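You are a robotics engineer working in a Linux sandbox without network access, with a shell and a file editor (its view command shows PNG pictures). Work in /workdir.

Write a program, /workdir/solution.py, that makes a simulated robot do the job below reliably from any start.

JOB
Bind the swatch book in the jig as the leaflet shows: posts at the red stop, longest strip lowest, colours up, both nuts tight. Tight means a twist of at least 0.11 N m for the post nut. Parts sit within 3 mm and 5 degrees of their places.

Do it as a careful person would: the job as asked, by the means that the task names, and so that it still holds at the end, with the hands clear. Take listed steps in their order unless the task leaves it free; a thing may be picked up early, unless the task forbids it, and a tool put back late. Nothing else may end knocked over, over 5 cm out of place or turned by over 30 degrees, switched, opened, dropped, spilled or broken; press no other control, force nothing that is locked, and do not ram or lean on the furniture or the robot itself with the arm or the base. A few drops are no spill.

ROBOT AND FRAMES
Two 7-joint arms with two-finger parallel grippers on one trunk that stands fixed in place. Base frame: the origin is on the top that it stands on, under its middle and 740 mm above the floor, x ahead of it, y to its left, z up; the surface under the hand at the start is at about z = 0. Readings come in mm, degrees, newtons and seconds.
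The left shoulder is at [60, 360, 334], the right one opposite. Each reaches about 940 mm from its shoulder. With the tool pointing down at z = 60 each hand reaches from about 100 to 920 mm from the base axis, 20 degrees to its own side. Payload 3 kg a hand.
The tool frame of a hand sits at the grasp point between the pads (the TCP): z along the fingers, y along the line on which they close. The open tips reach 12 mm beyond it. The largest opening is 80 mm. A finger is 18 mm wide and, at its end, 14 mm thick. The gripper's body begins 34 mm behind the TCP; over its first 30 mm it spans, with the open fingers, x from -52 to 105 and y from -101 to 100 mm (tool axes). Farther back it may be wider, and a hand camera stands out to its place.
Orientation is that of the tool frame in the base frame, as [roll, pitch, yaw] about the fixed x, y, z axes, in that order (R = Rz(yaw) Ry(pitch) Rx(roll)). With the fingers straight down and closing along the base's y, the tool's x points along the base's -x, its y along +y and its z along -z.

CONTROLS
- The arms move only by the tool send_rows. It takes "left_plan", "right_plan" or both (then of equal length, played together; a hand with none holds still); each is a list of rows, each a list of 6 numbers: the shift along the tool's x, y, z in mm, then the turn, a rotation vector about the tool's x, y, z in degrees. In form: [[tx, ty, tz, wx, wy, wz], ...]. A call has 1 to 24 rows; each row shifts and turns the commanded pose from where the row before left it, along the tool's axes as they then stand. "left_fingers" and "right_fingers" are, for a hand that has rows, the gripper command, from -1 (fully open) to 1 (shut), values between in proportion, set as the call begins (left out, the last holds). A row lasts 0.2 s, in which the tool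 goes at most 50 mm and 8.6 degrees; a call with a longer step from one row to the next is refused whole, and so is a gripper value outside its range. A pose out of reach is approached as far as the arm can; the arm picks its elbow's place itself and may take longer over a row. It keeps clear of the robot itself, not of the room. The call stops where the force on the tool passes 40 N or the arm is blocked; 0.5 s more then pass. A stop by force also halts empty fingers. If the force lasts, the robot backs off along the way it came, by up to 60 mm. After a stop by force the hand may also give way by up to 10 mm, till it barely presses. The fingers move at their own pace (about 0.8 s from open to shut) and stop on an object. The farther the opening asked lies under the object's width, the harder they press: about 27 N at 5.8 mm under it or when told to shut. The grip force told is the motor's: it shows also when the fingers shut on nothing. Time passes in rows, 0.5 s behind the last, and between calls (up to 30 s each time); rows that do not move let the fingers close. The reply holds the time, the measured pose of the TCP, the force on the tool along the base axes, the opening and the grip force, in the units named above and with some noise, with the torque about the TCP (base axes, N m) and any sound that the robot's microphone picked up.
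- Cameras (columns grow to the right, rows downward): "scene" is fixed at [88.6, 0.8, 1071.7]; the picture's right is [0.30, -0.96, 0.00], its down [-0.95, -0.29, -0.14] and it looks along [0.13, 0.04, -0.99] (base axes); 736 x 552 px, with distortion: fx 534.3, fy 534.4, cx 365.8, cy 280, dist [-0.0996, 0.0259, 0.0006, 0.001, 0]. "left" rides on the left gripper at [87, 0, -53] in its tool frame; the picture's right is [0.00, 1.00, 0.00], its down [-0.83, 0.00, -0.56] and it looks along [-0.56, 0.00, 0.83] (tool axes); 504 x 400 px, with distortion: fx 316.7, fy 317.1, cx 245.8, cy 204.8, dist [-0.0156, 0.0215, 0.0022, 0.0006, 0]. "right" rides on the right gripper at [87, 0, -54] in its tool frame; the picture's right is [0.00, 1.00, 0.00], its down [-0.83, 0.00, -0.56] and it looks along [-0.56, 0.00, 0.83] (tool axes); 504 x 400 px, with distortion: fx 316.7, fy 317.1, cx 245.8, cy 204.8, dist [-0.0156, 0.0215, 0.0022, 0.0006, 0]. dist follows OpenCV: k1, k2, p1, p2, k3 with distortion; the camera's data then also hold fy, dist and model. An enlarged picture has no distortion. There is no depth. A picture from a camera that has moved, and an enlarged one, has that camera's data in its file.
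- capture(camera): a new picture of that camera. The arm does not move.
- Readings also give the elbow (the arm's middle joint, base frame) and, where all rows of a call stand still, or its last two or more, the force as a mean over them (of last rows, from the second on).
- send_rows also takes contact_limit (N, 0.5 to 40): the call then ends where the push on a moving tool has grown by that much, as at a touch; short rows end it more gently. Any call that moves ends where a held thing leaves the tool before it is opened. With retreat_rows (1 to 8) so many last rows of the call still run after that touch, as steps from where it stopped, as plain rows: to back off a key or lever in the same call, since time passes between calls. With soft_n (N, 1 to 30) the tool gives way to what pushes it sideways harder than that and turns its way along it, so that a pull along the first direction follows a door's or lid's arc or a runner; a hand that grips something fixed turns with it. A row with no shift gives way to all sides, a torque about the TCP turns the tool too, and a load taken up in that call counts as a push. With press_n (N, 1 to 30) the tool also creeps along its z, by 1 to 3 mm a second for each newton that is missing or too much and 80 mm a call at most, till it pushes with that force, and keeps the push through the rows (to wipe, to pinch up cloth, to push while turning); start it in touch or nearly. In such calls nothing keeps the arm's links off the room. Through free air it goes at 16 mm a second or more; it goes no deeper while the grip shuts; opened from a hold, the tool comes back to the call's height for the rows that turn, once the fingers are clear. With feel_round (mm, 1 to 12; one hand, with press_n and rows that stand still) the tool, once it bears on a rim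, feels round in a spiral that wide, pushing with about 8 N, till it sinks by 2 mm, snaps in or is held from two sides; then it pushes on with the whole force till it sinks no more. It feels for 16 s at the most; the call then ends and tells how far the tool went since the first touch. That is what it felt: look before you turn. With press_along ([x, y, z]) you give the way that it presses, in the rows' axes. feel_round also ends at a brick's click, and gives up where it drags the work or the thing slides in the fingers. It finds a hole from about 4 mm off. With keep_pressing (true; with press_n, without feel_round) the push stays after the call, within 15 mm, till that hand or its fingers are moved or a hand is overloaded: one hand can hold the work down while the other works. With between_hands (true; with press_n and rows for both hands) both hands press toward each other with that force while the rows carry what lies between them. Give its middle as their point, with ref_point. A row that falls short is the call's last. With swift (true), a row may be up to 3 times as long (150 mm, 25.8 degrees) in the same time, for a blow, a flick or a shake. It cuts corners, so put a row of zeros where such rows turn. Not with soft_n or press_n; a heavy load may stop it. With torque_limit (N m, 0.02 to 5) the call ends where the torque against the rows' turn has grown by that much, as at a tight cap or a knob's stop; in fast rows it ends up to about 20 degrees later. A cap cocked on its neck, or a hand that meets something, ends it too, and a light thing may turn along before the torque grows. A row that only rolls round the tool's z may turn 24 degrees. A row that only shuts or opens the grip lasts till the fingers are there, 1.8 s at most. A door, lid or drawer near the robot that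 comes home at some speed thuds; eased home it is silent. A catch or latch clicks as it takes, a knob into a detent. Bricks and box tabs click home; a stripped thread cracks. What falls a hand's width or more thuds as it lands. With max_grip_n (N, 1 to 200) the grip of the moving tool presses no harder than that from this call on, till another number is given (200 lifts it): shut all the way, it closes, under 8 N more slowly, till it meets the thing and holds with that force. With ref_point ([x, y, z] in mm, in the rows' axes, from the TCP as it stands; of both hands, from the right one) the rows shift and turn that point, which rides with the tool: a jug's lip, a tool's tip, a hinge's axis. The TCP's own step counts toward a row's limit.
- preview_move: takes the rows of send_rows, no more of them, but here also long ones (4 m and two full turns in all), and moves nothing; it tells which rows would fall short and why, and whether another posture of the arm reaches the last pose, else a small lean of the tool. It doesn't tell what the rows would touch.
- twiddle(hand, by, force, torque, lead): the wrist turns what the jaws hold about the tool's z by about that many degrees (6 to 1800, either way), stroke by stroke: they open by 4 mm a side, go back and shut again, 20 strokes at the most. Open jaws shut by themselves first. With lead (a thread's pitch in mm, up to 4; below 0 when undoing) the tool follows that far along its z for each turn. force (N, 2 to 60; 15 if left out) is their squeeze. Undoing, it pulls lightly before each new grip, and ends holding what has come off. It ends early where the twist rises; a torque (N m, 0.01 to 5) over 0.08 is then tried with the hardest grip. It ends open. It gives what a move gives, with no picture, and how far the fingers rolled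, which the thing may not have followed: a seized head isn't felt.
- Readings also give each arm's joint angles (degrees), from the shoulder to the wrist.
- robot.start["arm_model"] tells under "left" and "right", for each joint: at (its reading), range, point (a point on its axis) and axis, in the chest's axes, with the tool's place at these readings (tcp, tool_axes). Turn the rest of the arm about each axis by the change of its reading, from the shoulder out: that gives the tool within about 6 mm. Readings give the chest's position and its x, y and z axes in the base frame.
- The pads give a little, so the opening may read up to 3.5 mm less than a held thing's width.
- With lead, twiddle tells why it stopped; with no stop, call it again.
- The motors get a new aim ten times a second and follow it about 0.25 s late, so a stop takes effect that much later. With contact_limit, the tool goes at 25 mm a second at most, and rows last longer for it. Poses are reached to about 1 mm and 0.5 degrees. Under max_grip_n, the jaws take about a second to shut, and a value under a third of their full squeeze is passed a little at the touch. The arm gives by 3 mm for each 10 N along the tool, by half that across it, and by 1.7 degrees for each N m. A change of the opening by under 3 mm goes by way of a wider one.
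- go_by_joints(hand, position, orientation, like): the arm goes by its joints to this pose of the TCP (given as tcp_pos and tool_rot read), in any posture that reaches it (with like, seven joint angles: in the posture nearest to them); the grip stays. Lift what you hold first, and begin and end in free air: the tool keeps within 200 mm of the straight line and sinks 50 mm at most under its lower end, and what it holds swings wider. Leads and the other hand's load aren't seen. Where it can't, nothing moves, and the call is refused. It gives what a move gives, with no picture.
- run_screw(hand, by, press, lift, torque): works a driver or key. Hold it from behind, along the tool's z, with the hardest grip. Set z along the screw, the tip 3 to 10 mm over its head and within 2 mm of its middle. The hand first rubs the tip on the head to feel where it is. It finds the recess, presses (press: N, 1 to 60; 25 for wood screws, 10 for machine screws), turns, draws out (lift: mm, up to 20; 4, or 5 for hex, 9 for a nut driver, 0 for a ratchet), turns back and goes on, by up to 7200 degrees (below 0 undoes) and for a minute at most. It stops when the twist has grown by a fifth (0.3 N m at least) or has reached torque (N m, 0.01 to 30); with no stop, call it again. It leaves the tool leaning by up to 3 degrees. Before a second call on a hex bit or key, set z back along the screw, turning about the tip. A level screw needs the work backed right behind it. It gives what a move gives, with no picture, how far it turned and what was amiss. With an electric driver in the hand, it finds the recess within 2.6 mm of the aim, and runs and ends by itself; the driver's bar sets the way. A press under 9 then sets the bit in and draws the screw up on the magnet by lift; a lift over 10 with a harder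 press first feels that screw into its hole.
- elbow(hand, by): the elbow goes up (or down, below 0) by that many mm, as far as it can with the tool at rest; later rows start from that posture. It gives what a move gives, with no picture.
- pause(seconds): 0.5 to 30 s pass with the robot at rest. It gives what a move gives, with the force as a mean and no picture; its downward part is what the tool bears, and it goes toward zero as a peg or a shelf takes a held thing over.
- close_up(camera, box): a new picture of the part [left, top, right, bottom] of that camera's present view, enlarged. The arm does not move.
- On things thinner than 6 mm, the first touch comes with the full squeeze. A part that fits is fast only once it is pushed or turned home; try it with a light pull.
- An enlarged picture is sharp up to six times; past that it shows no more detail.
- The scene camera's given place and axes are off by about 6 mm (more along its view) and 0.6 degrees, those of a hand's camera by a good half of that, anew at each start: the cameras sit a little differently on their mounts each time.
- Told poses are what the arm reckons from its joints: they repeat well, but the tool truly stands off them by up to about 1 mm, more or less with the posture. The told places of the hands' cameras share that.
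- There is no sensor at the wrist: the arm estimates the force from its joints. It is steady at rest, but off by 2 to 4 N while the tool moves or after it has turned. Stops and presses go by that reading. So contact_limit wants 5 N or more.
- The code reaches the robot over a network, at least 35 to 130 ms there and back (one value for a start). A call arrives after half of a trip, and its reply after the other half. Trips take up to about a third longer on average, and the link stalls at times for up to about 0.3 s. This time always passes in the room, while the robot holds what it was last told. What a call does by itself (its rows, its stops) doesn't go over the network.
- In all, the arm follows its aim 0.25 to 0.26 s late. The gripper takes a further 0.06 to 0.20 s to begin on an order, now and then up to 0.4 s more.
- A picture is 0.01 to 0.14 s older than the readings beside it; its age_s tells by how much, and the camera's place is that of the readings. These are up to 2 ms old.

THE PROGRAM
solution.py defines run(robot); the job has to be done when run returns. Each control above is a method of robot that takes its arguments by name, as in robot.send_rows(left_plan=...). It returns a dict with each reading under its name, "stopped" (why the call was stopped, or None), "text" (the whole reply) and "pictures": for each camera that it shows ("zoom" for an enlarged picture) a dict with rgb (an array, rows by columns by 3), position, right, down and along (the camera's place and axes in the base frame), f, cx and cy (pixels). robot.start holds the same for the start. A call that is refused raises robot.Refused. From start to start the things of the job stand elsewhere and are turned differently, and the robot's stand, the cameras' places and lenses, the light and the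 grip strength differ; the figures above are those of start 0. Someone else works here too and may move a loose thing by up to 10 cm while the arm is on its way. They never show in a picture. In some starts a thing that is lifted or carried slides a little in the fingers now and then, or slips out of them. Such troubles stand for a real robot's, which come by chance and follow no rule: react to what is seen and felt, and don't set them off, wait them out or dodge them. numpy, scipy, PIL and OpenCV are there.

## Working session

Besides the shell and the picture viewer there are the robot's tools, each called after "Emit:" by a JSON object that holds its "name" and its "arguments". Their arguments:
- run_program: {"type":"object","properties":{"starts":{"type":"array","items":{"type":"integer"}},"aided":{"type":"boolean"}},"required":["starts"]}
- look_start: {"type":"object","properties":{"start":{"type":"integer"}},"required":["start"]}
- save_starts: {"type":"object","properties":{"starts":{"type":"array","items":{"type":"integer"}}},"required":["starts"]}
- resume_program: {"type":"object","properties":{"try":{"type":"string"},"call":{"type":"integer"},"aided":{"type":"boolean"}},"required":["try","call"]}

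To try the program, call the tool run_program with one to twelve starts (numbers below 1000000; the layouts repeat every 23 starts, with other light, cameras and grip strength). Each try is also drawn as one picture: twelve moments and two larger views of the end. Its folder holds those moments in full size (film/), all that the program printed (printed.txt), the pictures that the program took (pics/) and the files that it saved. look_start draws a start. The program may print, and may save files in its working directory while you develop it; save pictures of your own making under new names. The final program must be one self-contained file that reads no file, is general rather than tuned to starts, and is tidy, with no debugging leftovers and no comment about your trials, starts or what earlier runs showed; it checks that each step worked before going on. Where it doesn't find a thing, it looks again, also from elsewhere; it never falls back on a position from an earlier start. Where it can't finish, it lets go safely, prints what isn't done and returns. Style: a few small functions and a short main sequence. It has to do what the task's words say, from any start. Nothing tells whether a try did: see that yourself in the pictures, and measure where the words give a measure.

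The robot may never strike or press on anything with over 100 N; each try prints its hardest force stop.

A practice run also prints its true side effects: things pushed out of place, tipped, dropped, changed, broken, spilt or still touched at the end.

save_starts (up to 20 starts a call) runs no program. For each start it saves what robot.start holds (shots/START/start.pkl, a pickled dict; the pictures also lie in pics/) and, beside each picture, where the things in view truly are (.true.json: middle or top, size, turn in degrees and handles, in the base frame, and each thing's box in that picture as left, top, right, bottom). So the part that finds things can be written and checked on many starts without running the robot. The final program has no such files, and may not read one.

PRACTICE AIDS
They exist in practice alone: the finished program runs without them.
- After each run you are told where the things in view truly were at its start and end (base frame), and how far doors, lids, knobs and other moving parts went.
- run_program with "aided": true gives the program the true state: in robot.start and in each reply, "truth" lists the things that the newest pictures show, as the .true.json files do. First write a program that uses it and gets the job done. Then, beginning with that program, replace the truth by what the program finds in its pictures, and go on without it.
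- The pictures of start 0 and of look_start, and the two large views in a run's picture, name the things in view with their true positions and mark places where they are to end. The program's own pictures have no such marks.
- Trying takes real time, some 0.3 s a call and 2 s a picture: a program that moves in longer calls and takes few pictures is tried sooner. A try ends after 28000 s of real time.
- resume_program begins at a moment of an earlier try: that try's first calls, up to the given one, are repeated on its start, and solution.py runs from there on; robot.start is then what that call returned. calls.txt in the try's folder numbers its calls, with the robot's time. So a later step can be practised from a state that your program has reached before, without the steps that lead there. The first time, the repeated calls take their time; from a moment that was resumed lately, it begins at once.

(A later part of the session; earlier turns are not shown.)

```bash
cd /workdir && wc -l src/* && cat src/a_head.py src/b_vision.py
```

```text
  121 src/a_head.py
  343 src/b_vision.py
  175 src/c_arm.py
  137 src/d_bench.py
  186 src/e_plan.py
  268 src/f_task.py
 1230 total
"""Binds the swatch book: back cover into the jig, strips and front cover onto its posts, two nuts.

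Lengths are in mm, angles in degrees; a pose is a 4 x 4 matrix in the base frame. The frame of a
plate sits in the middle of its top face, x pointing to the end with the holes. The jig's frame
sits on the table, x pointing to the red stop. A nut's frame sits in the middle of its foot.
"""
from collections import namedtuple
from itertools import product

import cv2
import numpy as np
from scipy.ndimage import gaussian_filter1d
from scipy.spatial.transform import Rotation

Part = namedtuple("Part", "name paint length")
PLATES = [Part("back cover", "black", 176), Part("purple strip", "purple", 165),
          Part("blue strip", "blue", 154), Part("teal strip", "teal", 143),
          Part("green strip", "green", 132), Part("yellow strip", "yellow", 121),
          Part("orange strip", "orange", 110), Part("red strip", "red", 99),
          Part("front cover", "white", 88)]
NUTS = [Part("first nut", "brass", 23.4), Part("second nut", "brass", 23.4)]
BACK = PLATES[0]
WIDTH, THICK = 50.0, 3.0
HOLES, HOLE_RADIUS = (16.0, 68.0), 3.5          # measured from the end of a plate
POST_HEIGHT = 34.0                              # above the back cover
BED_HEIGHT, STOP_HEIGHT = 16.0, 19.4
RAIL_HEIGHT = 12.0                              # of the racks, which run on from both ends of the jig
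NUT_PROFILE = ((8.5, 0), (8.5, 4), (11.7, 11), (11.7, 21.5), (10.5, 23))    # radius, height
NUT_MIDDLE, NUT_KNURL = 11.6, 16.0              # heights above its foot
PITCH, TWIST = 1.0, 0.16                        # of the thread; N m to which a nut is tightened

AIMS = ((0, 0), (0, 0), (0, 1.6), (0, -1.6), (1.6, 0), (-1.6, 0))           # tried in turn over a post
CARRY = 90.0                                    # height of the TCP on its way
DETOUR = 60.0                                   # cost of setting a part down for another grip
BLOCKED = 1000.0                                # cost of a grip that the fingers cannot get to
FLOORS = (0, 9, 20, 31, 43)                     # heights at which a stray part is sought
# Rounds of looking over the table: x and z of the TCP, lean of the tool, and the places along y.
LOOKOUTS = ((360, 440, 27, (640, 330, 20, -290)), (330, 380, 42, (760, 460, 160, -140, -440)),
            (430, 330, 22, (-420, -180, 60, 300, 540, 780)))
TIPPING = 70.0                                  # turn of the hand that sets a toppled nut up
PRESS_OPENING = 16.0                            # of the fingers as they slide a plate
FINGER_TIP, FINGER_THICK = 12.0, 14.2
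# Edges of the finger at +y as its camera sees them, y counted from the face of the pad.
FINGER_EDGES = (((6.4, 9, 11.55), (6.4, 1, 11.55)), ((8.8, 14.15, -4), (8.8, 14.1, 7)),
                ((-8.8, 0, 0), (-8.8, 0, -5.2)), ((-8.8, 1, -5.67), (-8.8, 7, -5.67)),
                ((9, 22.9, -17), (9, 16, -7)), ((-9, 8.42, -7), (-9, 13.53, -17)))

TABLE_RGB = np.array([0.87, 1.0, 0.81])
# Ranges of hue, saturation and brightness (that of the table nearby is 1).
PAINTS = {"table": ((65, 150), (0.10, 0.31), (0, 9)), "red": ((-20, 12), (0.35, 1), (0.3, 9)),
          "orange": ((13, 30), (0.5, 1), (0.8, 9)), "yellow": ((38, 62), (0.45, 1), (0.9, 9)),
          "green": ((95, 140), (0.31, 1), (0.6, 9)), "teal": ((160, 198), (0.3, 1), (0.4, 9)),
          "blue": ((205, 245), (0.3, 1), (0.4, 9)), "purple": ((250, 300), (0.22, 1), (0.3, 9)),
          "brass": ((25, 62), (0.38, 1), (0, 9)),
          "black": ((-40, 320), (0, 0.2), (0, 0.62)), "grey": ((-40, 320), (0, 0.12), (0.5, 1.3)),
          "white": ((-40, 320), (0, 0.13), (1.15, 9)), "paper": ((25, 75), (0.04, 0.2), (0.95, 9))}


class Unfinished(Exception):
    """A step could not be done."""


# ---------------------------------------------------------------- geometry

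def shift(x=0.0, y=0.0, z=0.0):
    pose = np.eye(4)
    pose[:3, 3] = x, y, z
    return pose


def turn(x=0.0, y=0.0, z=0.0):
    pose = np.eye(4)
    pose[:3, :3] = Rotation.from_rotvec([x, y, z], degrees=True).as_matrix()
    return pose


def inverse(pose):
    return np.linalg.inv(pose)


def apply(pose, points):
    return np.asarray(points, float) @ pose[:3, :3].T + pose[:3, 3]


def between(first, second):
    """Shift and rotation vector that lead from one pose to another, in the axes of the first."""
    step = inverse(first) @ second
    return np.r_[step[:3, 3], Rotation.from_matrix(step[:3, :3]).as_rotvec(degrees=True)]


def heading(pose):
    return np.degrees(np.arctan2(-pose[0, 1], pose[1, 1]))


def tilt(pose):
    return np.degrees(np.arccos(min(1.0, abs(pose[2, 2]))))


def level(pose, z=None):
    return shift(pose[0, 3], pose[1, 3], pose[2, 3] if z is None else z) @ turn(z=heading(pose))


def raised(pose, z=CARRY):
    return shift(z=max(0.0, z - pose[2, 3])) @ pose


def close(first, second, distance, angle):
    way = between(first, second)
    return np.linalg.norm(way[:3]) < distance and np.linalg.norm(way[3:]) < angle


def wrap(angle, middle=0.0):
    return (angle - middle + 180) % 360 - 180 + middle


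def grid(xs, ys, zs=(0.0,)):
    return np.stack(np.meshgrid(xs, ys, zs, indexing="ij"), -1).reshape(-1, 3).astype(float)


DOWN = turn(y=180)


# ---------------------------------------------------------------- pictures

class View:
    """An undistorted picture, the pose of its camera, and which of its pixels the fingers hide."""

    def __init__(self, picture, camera, balance, fingers=()):
        self.rgb = picture["rgb"].astype(np.float32) * np.float32(balance)
        self.focal, self.centre = picture["f"], np.array([picture["cx"], picture["cy"]])
        self.camera = camera
        self.smooth = cv2.GaussianBlur(self.rgb, (0, 0), 0.8)
        self.clear = np.pad(np.ones_like(self.rgb[2:-2, 2:-2, 0]), 2)
        for corners in fingers:
            self.hide(corners)
        self.hsv = cv2.cvtColor(self.smooth, cv2.COLOR_RGB2HSV)
        self.hsv[..., 0] = wrap(self.hsv[..., 0], 140)
        self.hsv[..., 2] /= 255
        self.hsv[..., 2] /= self.table_light()

    def hide(self, points):
        hull = cv2.convexHull(np.int32(np.clip(self.project(points), -1e4, 1e4)))
        cv2.fillConvexPoly(self.clear, hull, 0)
        cv2.polylines(self.clear, [hull], True, 0, 5)

    def table_light(self):
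        """The brightness of the table round each pixel."""
        table, value = self.paint("table"), self.hsv[..., 2]
        mean = ((table * value).sum() + 0.5) / (table.sum() + 1)
        spread = [cv2.blur(cv2.blur(image, (61, 61)), (61, 61)) for image in (table * value, table)]
        return (spread[0] + 0.02 * mean) / (spread[1] + 0.02)

    def paint(self, name):
        low, high = np.array(PAINTS[name], np.float32).T
        return cv2.inRange(self.hsv, low, high) / np.float32(255) * self.clear

    def project(self, points):
        local = apply(inverse(self.camera), points)
        return local[..., :2] / np.maximum(local[..., 2:], 1) * self.focal + self.centre

    def in_line(self, first, second):
        """Whether two places lie within 18 mm of one line of sight."""
        ray, other = (pose[:3, 3] - self.camera[:3, 3] for pose in (first, second))
        return np.linalg.norm(np.cross(ray, other)) < 18 * np.linalg.norm(ray)

    def shows(self, image, points):
        """The values of an image of this view at points of the room; 0 outside it."""
        return sample(image, self.project(points))


def sample(image, pixels):
    pixels = np.clip(pixels, -1e4, 1e4).astype(np.float32)
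    if pixels.ndim == 2:
        return sample(image, pixels[None])[0]
    return cv2.remap(image, pixels[..., 0], pixels[..., 1], cv2.INTER_LINEAR)


def white_balance(picture):
    """Gains that give the table its own colour."""
    rgb = cv2.GaussianBlur(picture["rgb"].astype(np.float32), (0, 0), 1.5)
    table = cv2.inRange(cv2.cvtColor(rgb, cv2.COLOR_RGB2HSV), (58, 0.11, 40), (170, 0.45, 245)) > 0
    if table.mean() < 0.05:
        return np.ones(3)
    colour = np.median(rgb[table], axis=0)
    return TABLE_RGB * colour[1] / colour


# ---------------------------------------------------------------- outlines
# An outline is a function of the eye's place in the thing's frame. It gives groups of edge points
# (point, tangent, drop to the other edge of a side face in sight), each group with its paint.

def line(start, end, count):
    start, end = np.array(start, float), np.array(end, float)
    steps = (np.arange(count)[:, None] + 1) / (count + 1)
    tangent = (end - start) / np.linalg.norm(end - start)
    return np.c_[start + steps * (end - start), np.tile(tangent, (count, 1)), np.zeros(count)]


def with_sides(edges, eye, height):
    outward = np.cross(edges[:, 3:6], (0, 0, 1))
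    edges[:, 6] = height * (((eye - edges[:, :3]) * outward).sum(1) > 0)
    return edges


def at_foot(edges):
    """Moves edge points down their side faces, to where a plate stands out against what is behind it."""
    return edges - edges[:, 6:] * (0, 0, 1, 0, 0, 0, 2)


def polygon(corners, z, spacing):
    sides = zip(corners, corners[1:] + corners[:1])
    return np.vstack([line((*a, z), (*b, z), max(1, int(np.hypot(*np.subtract(a, b)) / spacing)))
                      for a, b in sides])


def rectangle(length, width, z, spacing):
    x, y = length / 2, width / 2
    return polygon([(-x, -y), (x, -y), (x, y), (-x, y)], z, spacing)


def ring(x, z, radius, count):
    angle = np.linspace(0, -2 * np.pi, count, endpoint=False)
    cos, sin, zero = np.cos(angle), np.sin(angle), np.zeros(count)
    return np.c_[x + radius * cos, radius * sin, z + zero, sin, -cos, zero, zero]


def silhouette(profile, x, eye, count):
    """Edge points round an upright turned part."""
    points = np.vstack([ring(x, z, radius, 48)[:, :3] for radius, z in profile])
    ahead = points.mean(0) - eye
    right = np.cross(ahead, (0.01, 0.02, 1))
    axes = np.array([right, np.cross(ahead, right), ahead])
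    seen = (points - eye) @ (axes.T / np.linalg.norm(axes, axis=1))
    flat = seen[:, :2] / seen[:, 2:]
    hull = cv2.convexHull(np.float32(1000 * flat), clockwise=True, returnPoints=False).ravel()
    hull = np.r_[hull, hull[0]]
    run = np.r_[0, np.cumsum(np.linalg.norm(np.diff(flat[hull], axis=0), axis=1))]
    at = np.linspace(0, run[-1], count, endpoint=False)
    here, onward = (np.stack([np.interp(s, run, axis) for axis in points[hull].T], 1)
                    for s in (at, at + run[-1] / 300))
    tangent = (onward - here) / np.linalg.norm(onward - here, axis=1, keepdims=True)
    return np.c_[here, tangent, np.zeros(count)]


def hole_places(plate):
    return [plate.length / 2 - distance for distance in HOLES]


def posts_outline(covered):
    profile = ((3, covered), (3, POST_HEIGHT - 5), (1.7, POST_HEIGHT))
    return lambda eye: [(silhouette(profile, x, eye, 30), "brass") for x in hole_places(BACK)]


def plate_outline(plate):
    def outline(eye):
        rim = at_foot(with_sides(rectangle(plate.length, WIDTH, 0, 3), eye, THICK))
        if plate is BACK:
            return [(rim, plate.paint)] + posts_outline(0)(eye)
        holes = [with_sides(ring(x, 0, HOLE_RADIUS, 16), eye, THICK) for x in hole_places(plate)]
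        return [(edges, plate.paint) for edges in [rim] + holes]
    return outline


def jig_outline(eye):
    half = [(95.8, 30.85), (70.1, 30.85), (70.1, 25.85), (88.8, 25.85)]
    red = polygon(half + [(x, -y) for x, y in reversed(half)], STOP_HEIGHT, 2.5)
    grey = red * (-1, -1, 1, -1, -1, 1, 1)
    return [(with_sides(rectangle(209.6, 90, 6.8, 8), eye, 7), None),
            (with_sides(rectangle(169.6, 39.6, BED_HEIGHT, 8), eye, 9), None),
            (with_sides(red, eye, 12), "red"), (with_sides(grey, eye, 12), None)]


def nut_outline(eye):
    return [(silhouette(NUT_PROFILE, 0, eye, 60), "brass")]


def fingers_outline(opening):
    right = np.vstack([line(start, end, 10) for start, end in FINGER_EDGES])
    right[:, 1] += opening / 2
    return lambda eye: [(right, None), (right * (1, -1, 1, -1, 1, -1, 1), None)]


def finger_blocks(tool, opening):
    """The corners of the tip and of the shank of either finger."""
    tip = grid((-9, 9), (0, 14.5), (-6, 12))
    shank = np.r_[grid((-10, 10), (7, 15.5), [-5]), grid((-11, 11), (22, 36), [-34])]
    return [apply(tool, (block + (0, opening / 2, 0)) * (1, side, 1))
            for block in (tip, shank) for side in (1, -1)]


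# ---------------------------------------------------------------- fitting outlines to pictures

Fit = namedtuple("Fit", "pose quality support")


def find_edges(view, pose, edges, inside, reach):
    """Seeks each edge point's edge across the outline: gives pixel, normal and whether found."""
    points = apply(pose, edges[:, :3])
    pixels = view.project(points)
    along = view.project(points + 0.05 * edges[:, 3:6] @ pose[:3, :3].T) - pixels
    normal = along[:, ::-1] * (-1, 1) / (np.linalg.norm(along, axis=1, keepdims=True) + 1e-9)
    steps = np.arange(-np.ceil(reach) - 1, np.ceil(reach) + 1.1, 0.5)
    track = pixels[:, None] + steps[:, None] * normal[:, None]
    slope = gaussian_filter1d(np.sqrt(sample(view.smooth, track) + 10), 1.0, axis=1, order=1)
    slope = np.linalg.norm(slope, axis=2)
    before, at, after = slope[:, :-2], slope[:, 1:-1], slope[:, 2:]
    track, steps = track[:, 1:-1], steps[1:-1]
    score = np.sqrt(at) * (at >= before) * (at > after) * (at > 0.06) * (sample(view.clear, track) > 0.9)
    score *= 1 - 0.4 * (steps / steps[-1]) ** 2
    if inside is not None:
        score *= 0.3 + sample(inside, track - 2 * normal[:, None]) * (
            1 - 0.5 * sample(inside, track + 2 * normal[:, None]))
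    best = np.arange(len(edges)), score.argmax(1)
    peak = (before - after)[best] / np.minimum((before - 2 * at + after)[best], -1e-9) / 4
    return track[best] + np.clip(peak, -0.25, 0.25)[:, None] * normal, normal, score[best] > 0


def misses(view, pose, edges, targets, normal):
    """By how many pixels each point misses its edge, and how that changes with the pose."""
    upper, lower = edges[:, :3], edges[:, :3] - edges[:, 6:] * (0, 0, 1)
    miss = [((view.project(apply(pose, points)) - targets) * normal).sum(1) for points in (upper, lower)]
    is_lower = abs(miss[1]) < abs(miss[0])
    points, miss = np.where(is_lower[:, None], lower, upper), np.where(is_lower, miss[1], miss[0])
    nudges = [axis + 0 * points for axis in np.eye(3)]
    nudges += [np.radians(np.cross(axis, points)) for axis in np.eye(3)]
    moved = ((view.project(apply(pose, points + 0.01 * np.array(nudges))) - targets) * normal).sum(2)
    return miss, np.c_[(moved - miss).T / 0.01, np.ones(len(miss))]


def fit_outline(view, outline, guess, doubt, reach):
    """Moves an outline from a guess onto the picture's edges.

    doubt is how far each of the six coordinates may be off, reach how far off (mm) an edge is
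    sought. A seventh unknown takes up the swelling of the outline by blur. The quality is the
    share of the points in sight that end on an edge, as a mean over the groups of the outline.
    The support ranks rival fits: it grows with each group that is seen to fit.
    """
    scale = view.focal / np.linalg.norm(guess[:3, 3] - view.camera[:3, 3])
    finest = max(2.0, 0.6 * scale)
    stiffness = np.diag(np.r_[doubt, 0.4] ** -2.0)
    pose, swelling, paints = guess, 0.0, {None: None}
    for span in np.r_[np.geomspace(max(reach * scale, finest), finest, 5), finest]:
        groups = outline(apply(inverse(pose), view.camera[:3, 3]))
        paints.update({paint: view.paint(paint) for _, paint in groups if paint not in paints})
        finds = [find_edges(view, pose, edges, paints[paint], span) for edges, paint in groups]
        targets, normal, found = (np.concatenate(part) for part in zip(*finds))
        edges = np.vstack([edges for edges, _ in groups])
        for tolerance in span * np.array([0.6, 0.3, 0.2]):
            miss, slopes = misses(view, pose, edges, targets - swelling * normal, normal)
            weight = found * np.where(edges[:, 6], 0.3, 1) / (1 + (miss / tolerance) ** 2) ** 2
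            weighted = slopes.T * weight * (2 / span) ** 2
            pull = stiffness @ np.r_[between(guess, pose), swelling]
            step = -np.linalg.solve(weighted @ slopes + stiffness, weighted @ miss + pull)
            pose, swelling = pose @ shift(*step[:3]) @ turn(*step[3:6]), swelling + step[6]
    in_sight = view.shows(view.clear, apply(pose, edges[:, :3])) > 0.9
    hit = found & in_sight & (abs(miss) < 0.4 * finest)
    cuts = np.cumsum([len(edges) for edges, _ in groups])[:-1]
    shares = [hits.sum() / seen.sum() for hits, seen in zip(np.split(hit, cuts), np.split(in_sight, cuts))
              if seen.mean() > 0.3]
    return Fit(pose, np.mean(shares) if shares else 0.0, sum(shares) - 0.35 * len(shares) - 0.1 * abs(swelling))


def best_fit(view, outline, guesses, doubt, reach):
    fits = [fit_outline(view, outline, guess, doubt, reach) for guess in guesses]
    return max(fits, key=lambda fit: fit.support, default=Fit(None, 0.0, 0.0))


# ---------------------------------------------------------------- finding things

CELL = 2.5
MAP_X, MAP_Y = np.arange(-60, 620, CELL), np.arange(-700, 1000, CELL)


def from_above(view, image, z):
    """An image of the view, laid onto the level plane at a height."""
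    return view.shows(image, grid(MAP_X, MAP_Y, [z]).reshape(len(MAP_X), len(MAP_Y), 3))


def match(layers, z, angles, count, least):
    """The best level poses of a pattern: layers are pairs of a map and a weight function of x, y."""
    cells = np.argwhere(sum(image for image, _ in layers) > 0.5)
    if len(cells) == 0:
        return []
    low, high = cells.min(0), cells.max(0) + 1
    x, y = np.mgrid[-50:51, -50:51] * CELL
    scores = []
    for angle in np.radians(angles):
        along, across = x * np.cos(angle) + y * np.sin(angle), y * np.cos(angle) - x * np.sin(angle)
        scores.append(sum(cv2.filter2D(image[low[0]:high[0], low[1]:high[1]], -1,
                                       np.float32(weights(along, across)), borderType=cv2.BORDER_CONSTANT)
                          for image, weights in layers))
    best, turned, poses = np.max(scores, 0), np.argmax(scores, 0), []
    while len(poses) < count and best.max() > least:
        i, j = np.unravel_index(best.argmax(), best.shape)
        poses.append(shift(MAP_X[low[0] + i], MAP_Y[low[1] + j], z) @ turn(z=angles[turned[i, j]]))
        best[max(i - 8, 0):i + 9, max(j - 8, 0):j + 9] = 0
    return poses


def patch(length, width, rim=8):
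    """Weights that ask for a filled rectangle with an empty rim."""
    def weights(x, y):
        beyond = np.maximum(abs(x) - length / 2, abs(y) - width / 2)
        inner, outer = beyond < 0, (beyond > 2) & (beyond < 2 + rim)
        return inner / inner.sum() - outer / outer.sum()
    return weights


def painted(view, part, pose):
    """The share of the part in sight that has its paint."""
    spots = apply(pose, grid((-5, 0, 5), (-5, 0, 5), (8, 12, 16)) if part in NUTS
                  else grid(np.linspace(-0.45, 0.45, 16) * part.length, (-18, -9, 9, 18)))
    return view.shows(view.paint(part.paint), spots).sum() / max(view.shows(view.clear, spots).sum(), 16)


def lookalikes(part, pose):
    """The poses in which a part covers much the same place."""
    if part in PLATES:
        return [pose, pose @ turn(z=180)]
    middle = shift(*apply(pose, (0, 0, NUT_MIDDLE)))
    ways = [(0, 0), (0, 180)] + [(yaw, 90) for yaw in range(0, 360, 30)]
    return [middle @ turn(z=yaw) @ turn(y=pitch) @ shift(z=-NUT_MIDDLE) for yaw, pitch in ways]


def fit_nut(view, guess, reach):
    doubt = (reach, reach, 1, 0.3, 0.3, 0.1) if tilt(guess) < 45 else (1, reach, reach, 12, 0.3, 0.1)
    return fit_outline(view, nut_outline, guess, doubt, min(reach, 5))


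def fit_part(view, part, guesses, reach=8):
    """The best fit of a part from some guesses, or None if it does not look like that part."""
    if part in NUTS:
        fit = max((fit_nut(view, guess, reach) for guess in guesses),
                  key=lambda fit: fit.support + 0.05 * (fit.pose[2, 2] > 0.7))
        return fit if fit.quality > 0.5 and painted(view, part, fit.pose) > 0.6 else None
    fit = best_fit(view, plate_outline(part), guesses, reach * np.array([1, 1, 0.75, 1.25, 0.75, 0.75]), reach)
    if fit.quality < (0.45 if part is BACK else 0.58) or fit.pose[2, 3] < -6 or painted(view, part, fit.pose) < 0.6:
        return None
    lowest = apply(fit.pose, rectangle(part.length, WIDTH, -THICK, 3)[:, :3])[:, 2].min()
    return fit._replace(pose=shift(z=max(0.0, -lowest)) @ fit.pose)


def find_part(view, part, floor):
    """Fits of everything that looks like a part and lies at about this height."""
    if part in NUTS:
        painting = from_above(view, view.paint(part.paint), floor + 12)
        guesses = match([(painting, patch(20, 20, 14))], floor, [0], 6, 0.4)
    else:
        painting = from_above(view, view.paint(part.paint), floor + 9)
        guesses = match([(painting, patch(part.length, WIDTH))], floor + 9, np.arange(0, 180, 6), 3, 0.45)
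    fits = [fit_part(view, part, lookalikes(part, guess)) for guess in guesses]
    return [fit for fit in fits if fit and fit.pose[2, 3] < 70 and (part in PLATES or fit.quality > 0.65)]


def find_jig(view):
    def stop(x, y):
        inner = (x > 70) & (x < 97) & (abs(y) < 32) & ((x > 88) | (abs(y) > 25))
        outer = (x > 50) & (x < 112) & (abs(y) < 20) & (abs(x - 92) > 10)
        return inner / inner.sum() - outer / outer.sum()
    dull = np.maximum(view.paint("grey"), view.paint("black"))
    layers = [(from_above(view, view.paint("red"), 15), stop), (from_above(view, dull, 7), patch(210, 90))]
    guesses = [level(pose, 0) for pose in match(layers, 0, np.arange(0, 360, 3), 3, 0.7)]
    fit = best_fit(view, jig_outline, guesses, (5, 5, 0.5, 0.1, 0.1, 3), 4)
    return fit if fit.quality > 0.5 else None
```

```bash
cd /workdir && cat src/c_arm.py src/d_bench.py
```

```text
# ---------------------------------------------------------------- an arm

class Arm:
    """One arm with its gripper and camera.

    Its posture is 0 with the wrist between base and hand, as usual. Close to its own base the arm
    only reaches with the wrist swung round beyond the hand, one way (1) or the other (-1).
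    """

    def __init__(self, robot, side):
        self.robot, self.side, self.sign, self.posture = robot, side, 1 if side == "left" else -1, 0
        self.model, self.chest = robot.start["arm_model"][side], shift(*robot.start["chest position"])
        self.shoulder = apply(self.chest, self.model["point"][0])
        self.base = shift(*self.shoulder[:2])
        self.rest = self.base @ turn(z=60 * self.sign) @ shift(360, 0, 300) @ DOWN
        self.read(robot.start)
        self.lens = robot.start["pictures"][side]
        camera = shift(*self.lens["position"])
        camera[:3, :3] = Rotation.from_matrix(
            np.c_[self.lens["right"], self.lens["down"], self.lens["along"]]).as_matrix()
        self.mount, self.balance, self.calibrated = inverse(self.pose) @ camera, np.ones(3), False

    def read(self, reply):
        self.pose = shift(*reply[self.side + "_tcp_pos"])
        self.pose[:3, :3] = Rotation.from_euler("xyz", reply[self.side + "_tool_rot"], degrees=True).as_matrix()
        self.opening = reply[self.side + "_gripper_width"]
        self.loaded = self.opening > 12 and reply[self.side + "_gripper_force"] > 5
        self.joints, self.stopped = np.array(reply[self.side + "_joint angles"]), reply.get("stopped")
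        return reply

    def calibrate(self, picture):
        """Finds from the open fingers in a picture how the camera sits on its mount."""
        guesses = [shift(*self.mount[:3, :3] @ offset) for offset in grid(range(-6, 7, 3), range(-6, 7, 3), (-4, 0, 4))]
        fit = best_fit(View(picture, self.mount, np.ones(3)), fingers_outline(self.opening), guesses,
                       (4, 4, 4, 0.3, 0.3, 0.3), 2)
        self.balance = white_balance(picture)
        if fit.quality > 0.7:
            self.mount, self.calibrated = inverse(fit.pose) @ self.mount, True

    def look(self):
        box = [0, 0, *self.lens["rgb"].shape[1::-1]]
        picture = self.robot.close_up(camera=self.side, box=box)["pictures"]["zoom"]
        if not self.calibrated:
            self.calibrate(picture)
        return View(picture, self.pose @ self.mount, self.balance, finger_blocks(self.pose, self.opening))

    def tool_at(self, joints):
        pose = shift(*self.model["tcp"])
        pose[:3, :3] = Rotation.from_matrix(np.transpose(self.model["tool_axes"])).as_matrix()
        for point, axis, angle in list(zip(self.model["point"], self.model["axis"], joints - self.model["at"]))[::-1]:
            pose = shift(*point) @ turn(*np.multiply(axis, angle)) @ inverse(shift(*point)) @ pose
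        return self.chest @ pose

    def last_joint(self, tool, posture):
        """How far the last joint is from the middle of its range at a tool pose."""
        x, y, _ = apply(inverse(tool), self.shoulder)
        return wrap(self.sign * np.degrees(np.arctan2(y, x)) + 45 - 115 * posture)

    def bearing(self, pose):
        return np.angle(complex(*(pose[:2, 3] - self.shoulder[:2])), deg=True)

    def twist(self):
        return wrap(self.last_joint(self.pose, self.posture), self.joints[6] + 45)

    def reaches(self, tool, posture):
        x, y, z = apply(inverse(tool), self.shoulder)
        radius, rise, twist = np.hypot(x, y), z + 207, abs(self.last_joint(tool, posture))
        if np.hypot(*(tool[:2, 3] - self.shoulder[:2] * (1, -1))) < 265:
            return False
        if posture:
            return 150 < radius < min(385, 290 - 2.7 * rise) and twist < 124
        return 228 < np.hypot(radius - 88, rise) < 708 and twist < 150

    def postures(self, *tools):
        """The postures that reach all of these tool poses, the present one first."""
        return [posture for posture in (self.posture, 0, 1, -1) if all(self.reaches(tool, posture) for tool in tools)]

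    def move(self, *poses, pace=40.0, opening=None, **options):
        """Goes straight through the poses at pace mm a row; False if it did not get there."""
        path = [self.pose]
        for pose in poses:
            start, way = path[-1], between(path[-1], pose)
            count = int(max(np.linalg.norm(way[:3]) / pace, np.linalg.norm(way[3:]) / 8)) + 1
            path += [start @ shift(*step[:3]) @ turn(*step[3:]) for step in np.linspace(way / count, way, count)]
        if opening is not None:
            options[self.side + "_fingers"] = float(1 - opening / 40)
        for first in range(0, len(path) - 1, 24):
            leg = path[first:first + 25]
            options[self.side + "_plan"] = [between(*pair).tolist() for pair in zip(leg, leg[1:])]
            self.read(self.robot.send_rows(**options))
            if self.stopped or not close(self.pose, leg[-1], 5, 4):
                return False
        return True

    def fingers(self, opening):
        self.move(self.pose, opening=opening)

    def ease(self, tool):
        """Comes down on a pose in short steps, each of which takes out what the last one missed."""
        return all(self.move(shift(z=height) @ tool, pace=15) for height in (7, 4, 2, 0))

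    def route(self, target):
        """Poses up, round the arm's own base and down, turning the way that the last joint allows."""
        ends = [raised(self.pose), raised(target)]
        spokes = [complex(*(end[:2, 3] - self.shoulder[:2])) for end in ends]
        twist = self.last_joint(ends[1], self.posture) - self.twist()
        swing = wrap(heading(ends[1]) - heading(ends[0]), self.sign * twist + np.diff(np.angle(spokes, True))[0])
        lean = between(turn(z=swing) @ ends[0], ends[1])[3:]
        poses = ends[:1]
        for share in np.linspace(0, 1, 2 + int(max(abs(swing) / 25, abs(spokes[1] - spokes[0]) / 78)))[1:-1]:
            pose = turn(z=share * swing) @ ends[0] @ turn(*share * lean)
            pose[:3, 3] = (1 - share) * ends[0][:3, 3] + share * ends[1][:3, 3]
            spoke = pose[:2, 3] - self.shoulder[:2]
            pose[:2, 3] += spoke * max(0, (260 if self.posture else 330) / np.linalg.norm(spoke) - 1)
            poses.append(pose)
        return poses + [ends[1], target]

    def stance(self, posture, bearing, twist):
        """The joints that hold the hand low beside the base, in the direction of a bearing."""
        joints = np.array([-74, 14, 84, 154, 149, -28, -28] if posture else [0, -9, 0, 165, 0, 24, 0], float)
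        joints[::2] *= posture
        return joints + (-self.sign * bearing, 0, 0, 0, 0, 0, twist - 45)

    def swing(self, joints, tool=None):
        """Goes by the joints, in hops so short that a held part barely tips; a given tool pose is kept."""
        hops = 1 + int(abs(joints - self.joints)[:6].max() / (30 if self.loaded else 80))
        for like in np.linspace(self.joints, joints, hops + 1)[1:]:
            pose = self.tool_at(like) if tool is None else tool
            angles = Rotation.from_matrix(pose[:3, :3]).as_euler("xyz", degrees=True)
            try:
                self.read(self.robot.go_by_joints(hand=self.side, position=pose[:3, 3].tolist(),
                                                  orientation=angles.tolist(), like=like.tolist()))
            except self.robot.Refused:
                continue
        self.posture = int(np.sign(self.joints[4])) if self.joints[5] < -10 else 0

    def straighten(self):
        """Brings an elbow that has wandered sideways back up, with the tool at rest."""
        joints = self.stance(self.posture, self.bearing(self.pose), self.twist())
        joints[3] = self.joints[3]
        self.swing(joints, self.pose)

    def glide(self, target, opening=None):
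        """Follows the route to a pose, straightening the arm where it has wandered or falls short."""
        for attempt in range(3):
            if attempt or (self.posture == 0 and abs(self.joints[[2, 4]]).max() > 60):
                self.move(raised(self.pose))
                self.straighten()
            if self.move(*self.route(target), opening=opening):
                return True
            if self.stopped:
                break
        return False

    def change_posture(self, posture, target):
        """Swings the wrist round, off to one side where there is room for it."""
        bearing = 50 if self.pose[1, 3] + target[1, 3] > 2 * self.shoulder[1] else -50
        if self.glide(self.tool_at(self.stance(self.posture, bearing, 58 * (posture - self.posture)))):
            if self.posture == 0 and abs(self.joints[2]) > 45:
                self.straighten()
            self.swing(self.stance(posture, bearing, 58 * (self.posture - posture)))
        return self.posture == posture

    def travel(self, target, *onward, opening=None):
        """Goes to a pose over the things on the table, in a posture that also reaches the onward poses."""
        posture = (self.postures(target, *onward) + self.postures(target) + [self.posture])[0]
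        while posture != self.posture:
            if not self.change_posture(0 if self.posture else posture, target):
                return False
        return self.glide(target, opening)

    def park(self):
        return close(self.pose, self.rest, 20, 20) or self.travel(self.rest) or self.travel(self.rest)


# ---------------------------------------------------------------- the bench

def surface(part):
    """Points on a part, in its own frame."""
    if part in NUTS:
        return np.vstack([ring(0, z, radius, 12)[:, :3] for radius, z in NUT_PROFILE])
    face = grid(np.linspace(-0.5, 0.5, 23) * part.length, np.linspace(-0.5, 0.5, 5) * WIDTH)
    return np.r_[face, grid(hole_places(part), [0], (12, 24, POST_HEIGHT))] if part is BACK else face


def gap(points, low, high):
    """How far the nearest point is from a box."""
    return np.maximum(low - points, points - high).max(1).min()


def room(obstacles, tool, opening):
    """How much room the open gripper has at a pose, up to 6 mm; the body's counts a quarter."""
    points = apply(inverse(tool), obstacles)
    points[:, 1] = abs(points[:, 1])
    over_table = apply(tool, grid((-52, 105), (-101, 101), [-34]))[:, 2].min() - 6
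    return min(gap(points, (-9, -1, -6), (9, opening / 2 + FINGER_THICK, FINGER_TIP - 2)),
               gap(points, (-11, opening / 2 + 7, -34), (11, opening / 2 + 30, -8)),
               gap(points, (-52, -1, -200), (110, 101, -34)) / 4 + 1, over_table / 4, 6)


class Bench:
    """The two arms and what they have seen of the table."""

    def __init__(self, robot):
        self.arms = [Arm(robot, "left"), Arm(robot, "right")]
        self.ground = {paint: np.zeros((len(MAP_X), len(MAP_Y)), np.float32) for paint in ("table", "paper")}
        self.loose, self.bound = {}, []
        self.jig = self.book = self.fixed = None

    def make_way_for(self, arm):
        if not all(other.park() for other in self.arms if other is not arm):
            raise Unfinished("one arm cannot get out of the other's way")

    def chart(self, view):
        for paint, image in self.ground.items():
            np.maximum(image, from_above(view, view.paint(paint), 0), out=image)

    def share_of(self, paint, points):
        return sample(self.ground[paint], (points[:, 1::-1] - (MAP_Y[0], MAP_X[0])) / CELL).mean()

    def leaflets(self):
        """Points on the leaflets, which lean back from where the table behind the jig meets paper."""
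        foot = np.roll(self.ground["table"], 2, 0) * np.roll(self.ground["paper"], -2, 0) > 0.3
        foot = cv2.morphologyEx(np.uint8(foot), cv2.MORPH_OPEN, np.ones((1, 7)))
        foot = cv2.dilate(foot, np.ones((1, 15))) * (MAP_X > self.jig[0, 3] + 170)[:, None]
        feet = [(MAP_X[column.argmax()] + 5, y) for column, y in zip(foot.T[::4], MAP_Y[::4]) if column.any()]
        return np.reshape([(x + 0.58 * z, y, z) for x, y in feet for z in range(0, 160, 12)], (-1, 3))

    def note_jig(self, views):
        fits = [fit for fit in map(find_jig, views) if fit]
        if fits:
            self.jig = level(max(fits, key=lambda fit: fit.quality).pose, 0)
            self.book = self.jig @ shift(z=BED_HEIGHT + THICK)
            rails = grid([x for x in range(-405, 406, 5) if abs(x) > 120], (-28, -20, 20, 28), [RAIL_HEIGHT])
            jig = np.vstack([edges[:, :3] for edges, _ in jig_outline(np.zeros(3))] + [rails])
            columns = [(arm.base, 98) for arm in self.arms] + [(np.eye(4), 50)]
            robot = [apply(base, ring(0, z, radius, 24)[:, :3]) for base, radius in columns for z in range(0, 250, 40)]
            self.fixed = np.vstack([apply(self.jig, jig), self.leaflets(), *robot])

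    def note_book(self, view):
        """Measures in a close view where the book is, or where the empty jig will hold it."""
        if self.bound:
            covered = THICK * (min(len(self.bound), len(PLATES)) - 1)
            pose, quality, _ = fit_outline(view, posts_outline(covered), level(self.book, BED_HEIGHT + THICK),
                                           (1.5, 1.5, 0.6, 0.1, 0.1, 0.3), 2.5)
        else:
            pose, quality, _ = fit_outline(view, jig_outline, self.jig, (4, 4, 0.7, 0.1, 0.1, 1), 5)
            pose = pose @ shift(z=BED_HEIGHT + THICK)
        if quality > 0.5:
            self.book = level(pose)

    def obstacles(self, but):
        poses = {**self.loose, **{part: self.seat(part) for part in self.bound}}
        return np.vstack([self.fixed] + [apply(pose, surface(part)) for part, pose in poses.items() if part != but])

    def seat(self, part):
        """Where a part belongs."""
        if part in NUTS:
            return self.book @ shift(hole_places(BACK)[NUTS.index(part)], 0, THICK * (len(PLATES) - 1))
        return self.book @ shift((BACK.length - part.length) / 2, 0, THICK * PLATES.index(part))

    def find(self, part, views, floors=(0,)):
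        """Seeks a part all over some views; a nut is not taken for the other nut."""
        taken = [self.loose.get(nut, self.seat(nut)) for nut in NUTS if part in NUTS and nut != part]
        fits = [fit for view, floor in product(views, floors) for fit in find_part(view, part, floor)
                if not any(view.in_line(fit.pose, pose) for pose in taken)]
        if fits:
            self.loose[part] = max(fits, key=lambda fit: fit.support).pose
        return bool(fits)

    def is_seated(self, part):
        limits = (2.2, 2.2, 2, 2.5, 1, 1.5) if part is BACK else (3, 3, 3, 4, 2, 3) if part in PLATES else (5, 5, 9, 30, 30, 181)
        return (abs(between(self.seat(part), self.loose[part])) < limits).all()

    def sight(self, part, view):
        """Brings the parts in a close view up to date; tells whether this one is there and not yet in its place."""
        self.chart(view)
        for other, pose in list(self.loose.items()):
            in_view = view.shows(view.clear, apply(pose, surface(other))).mean() > 0.6
            fit = fit_part(view, other, lookalikes(other, pose)) if in_view or other == part else None
            if fit:
                self.loose[other] = fit.pose
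            elif other == part:
                del self.loose[part]
        if part not in self.loose:
            self.find(part, [view], FLOORS)
        if part in self.loose and self.is_seated(part):
            self.bound.append(part)
            del self.loose[part]
        return part in self.loose

    def search(self, part):
        """Looks over the table from above, round after round, till the jig and this part are found."""
        for x, z, lean, ys in LOOKOUTS:
            views = []
            for y in ys:
                arm = self.arms[y < 100]
                self.make_way_for(arm)
                arm.travel(shift(x, y, z) @ DOWN @ turn(y=lean), opening=80)
                views.append(arm.look())
                self.chart(views[-1])
            if self.jig is None:
                self.note_jig(views)
            if self.jig is not None:
                for missing in PLATES + NUTS:
                    if missing not in self.loose and missing not in self.bound:
                        self.find(missing, views)
                if part in self.loose or self.find(part, views, FLOORS):
                    return
        raise Unfinished("I cannot find " + ("the jig" if self.jig is None else "it"))
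```

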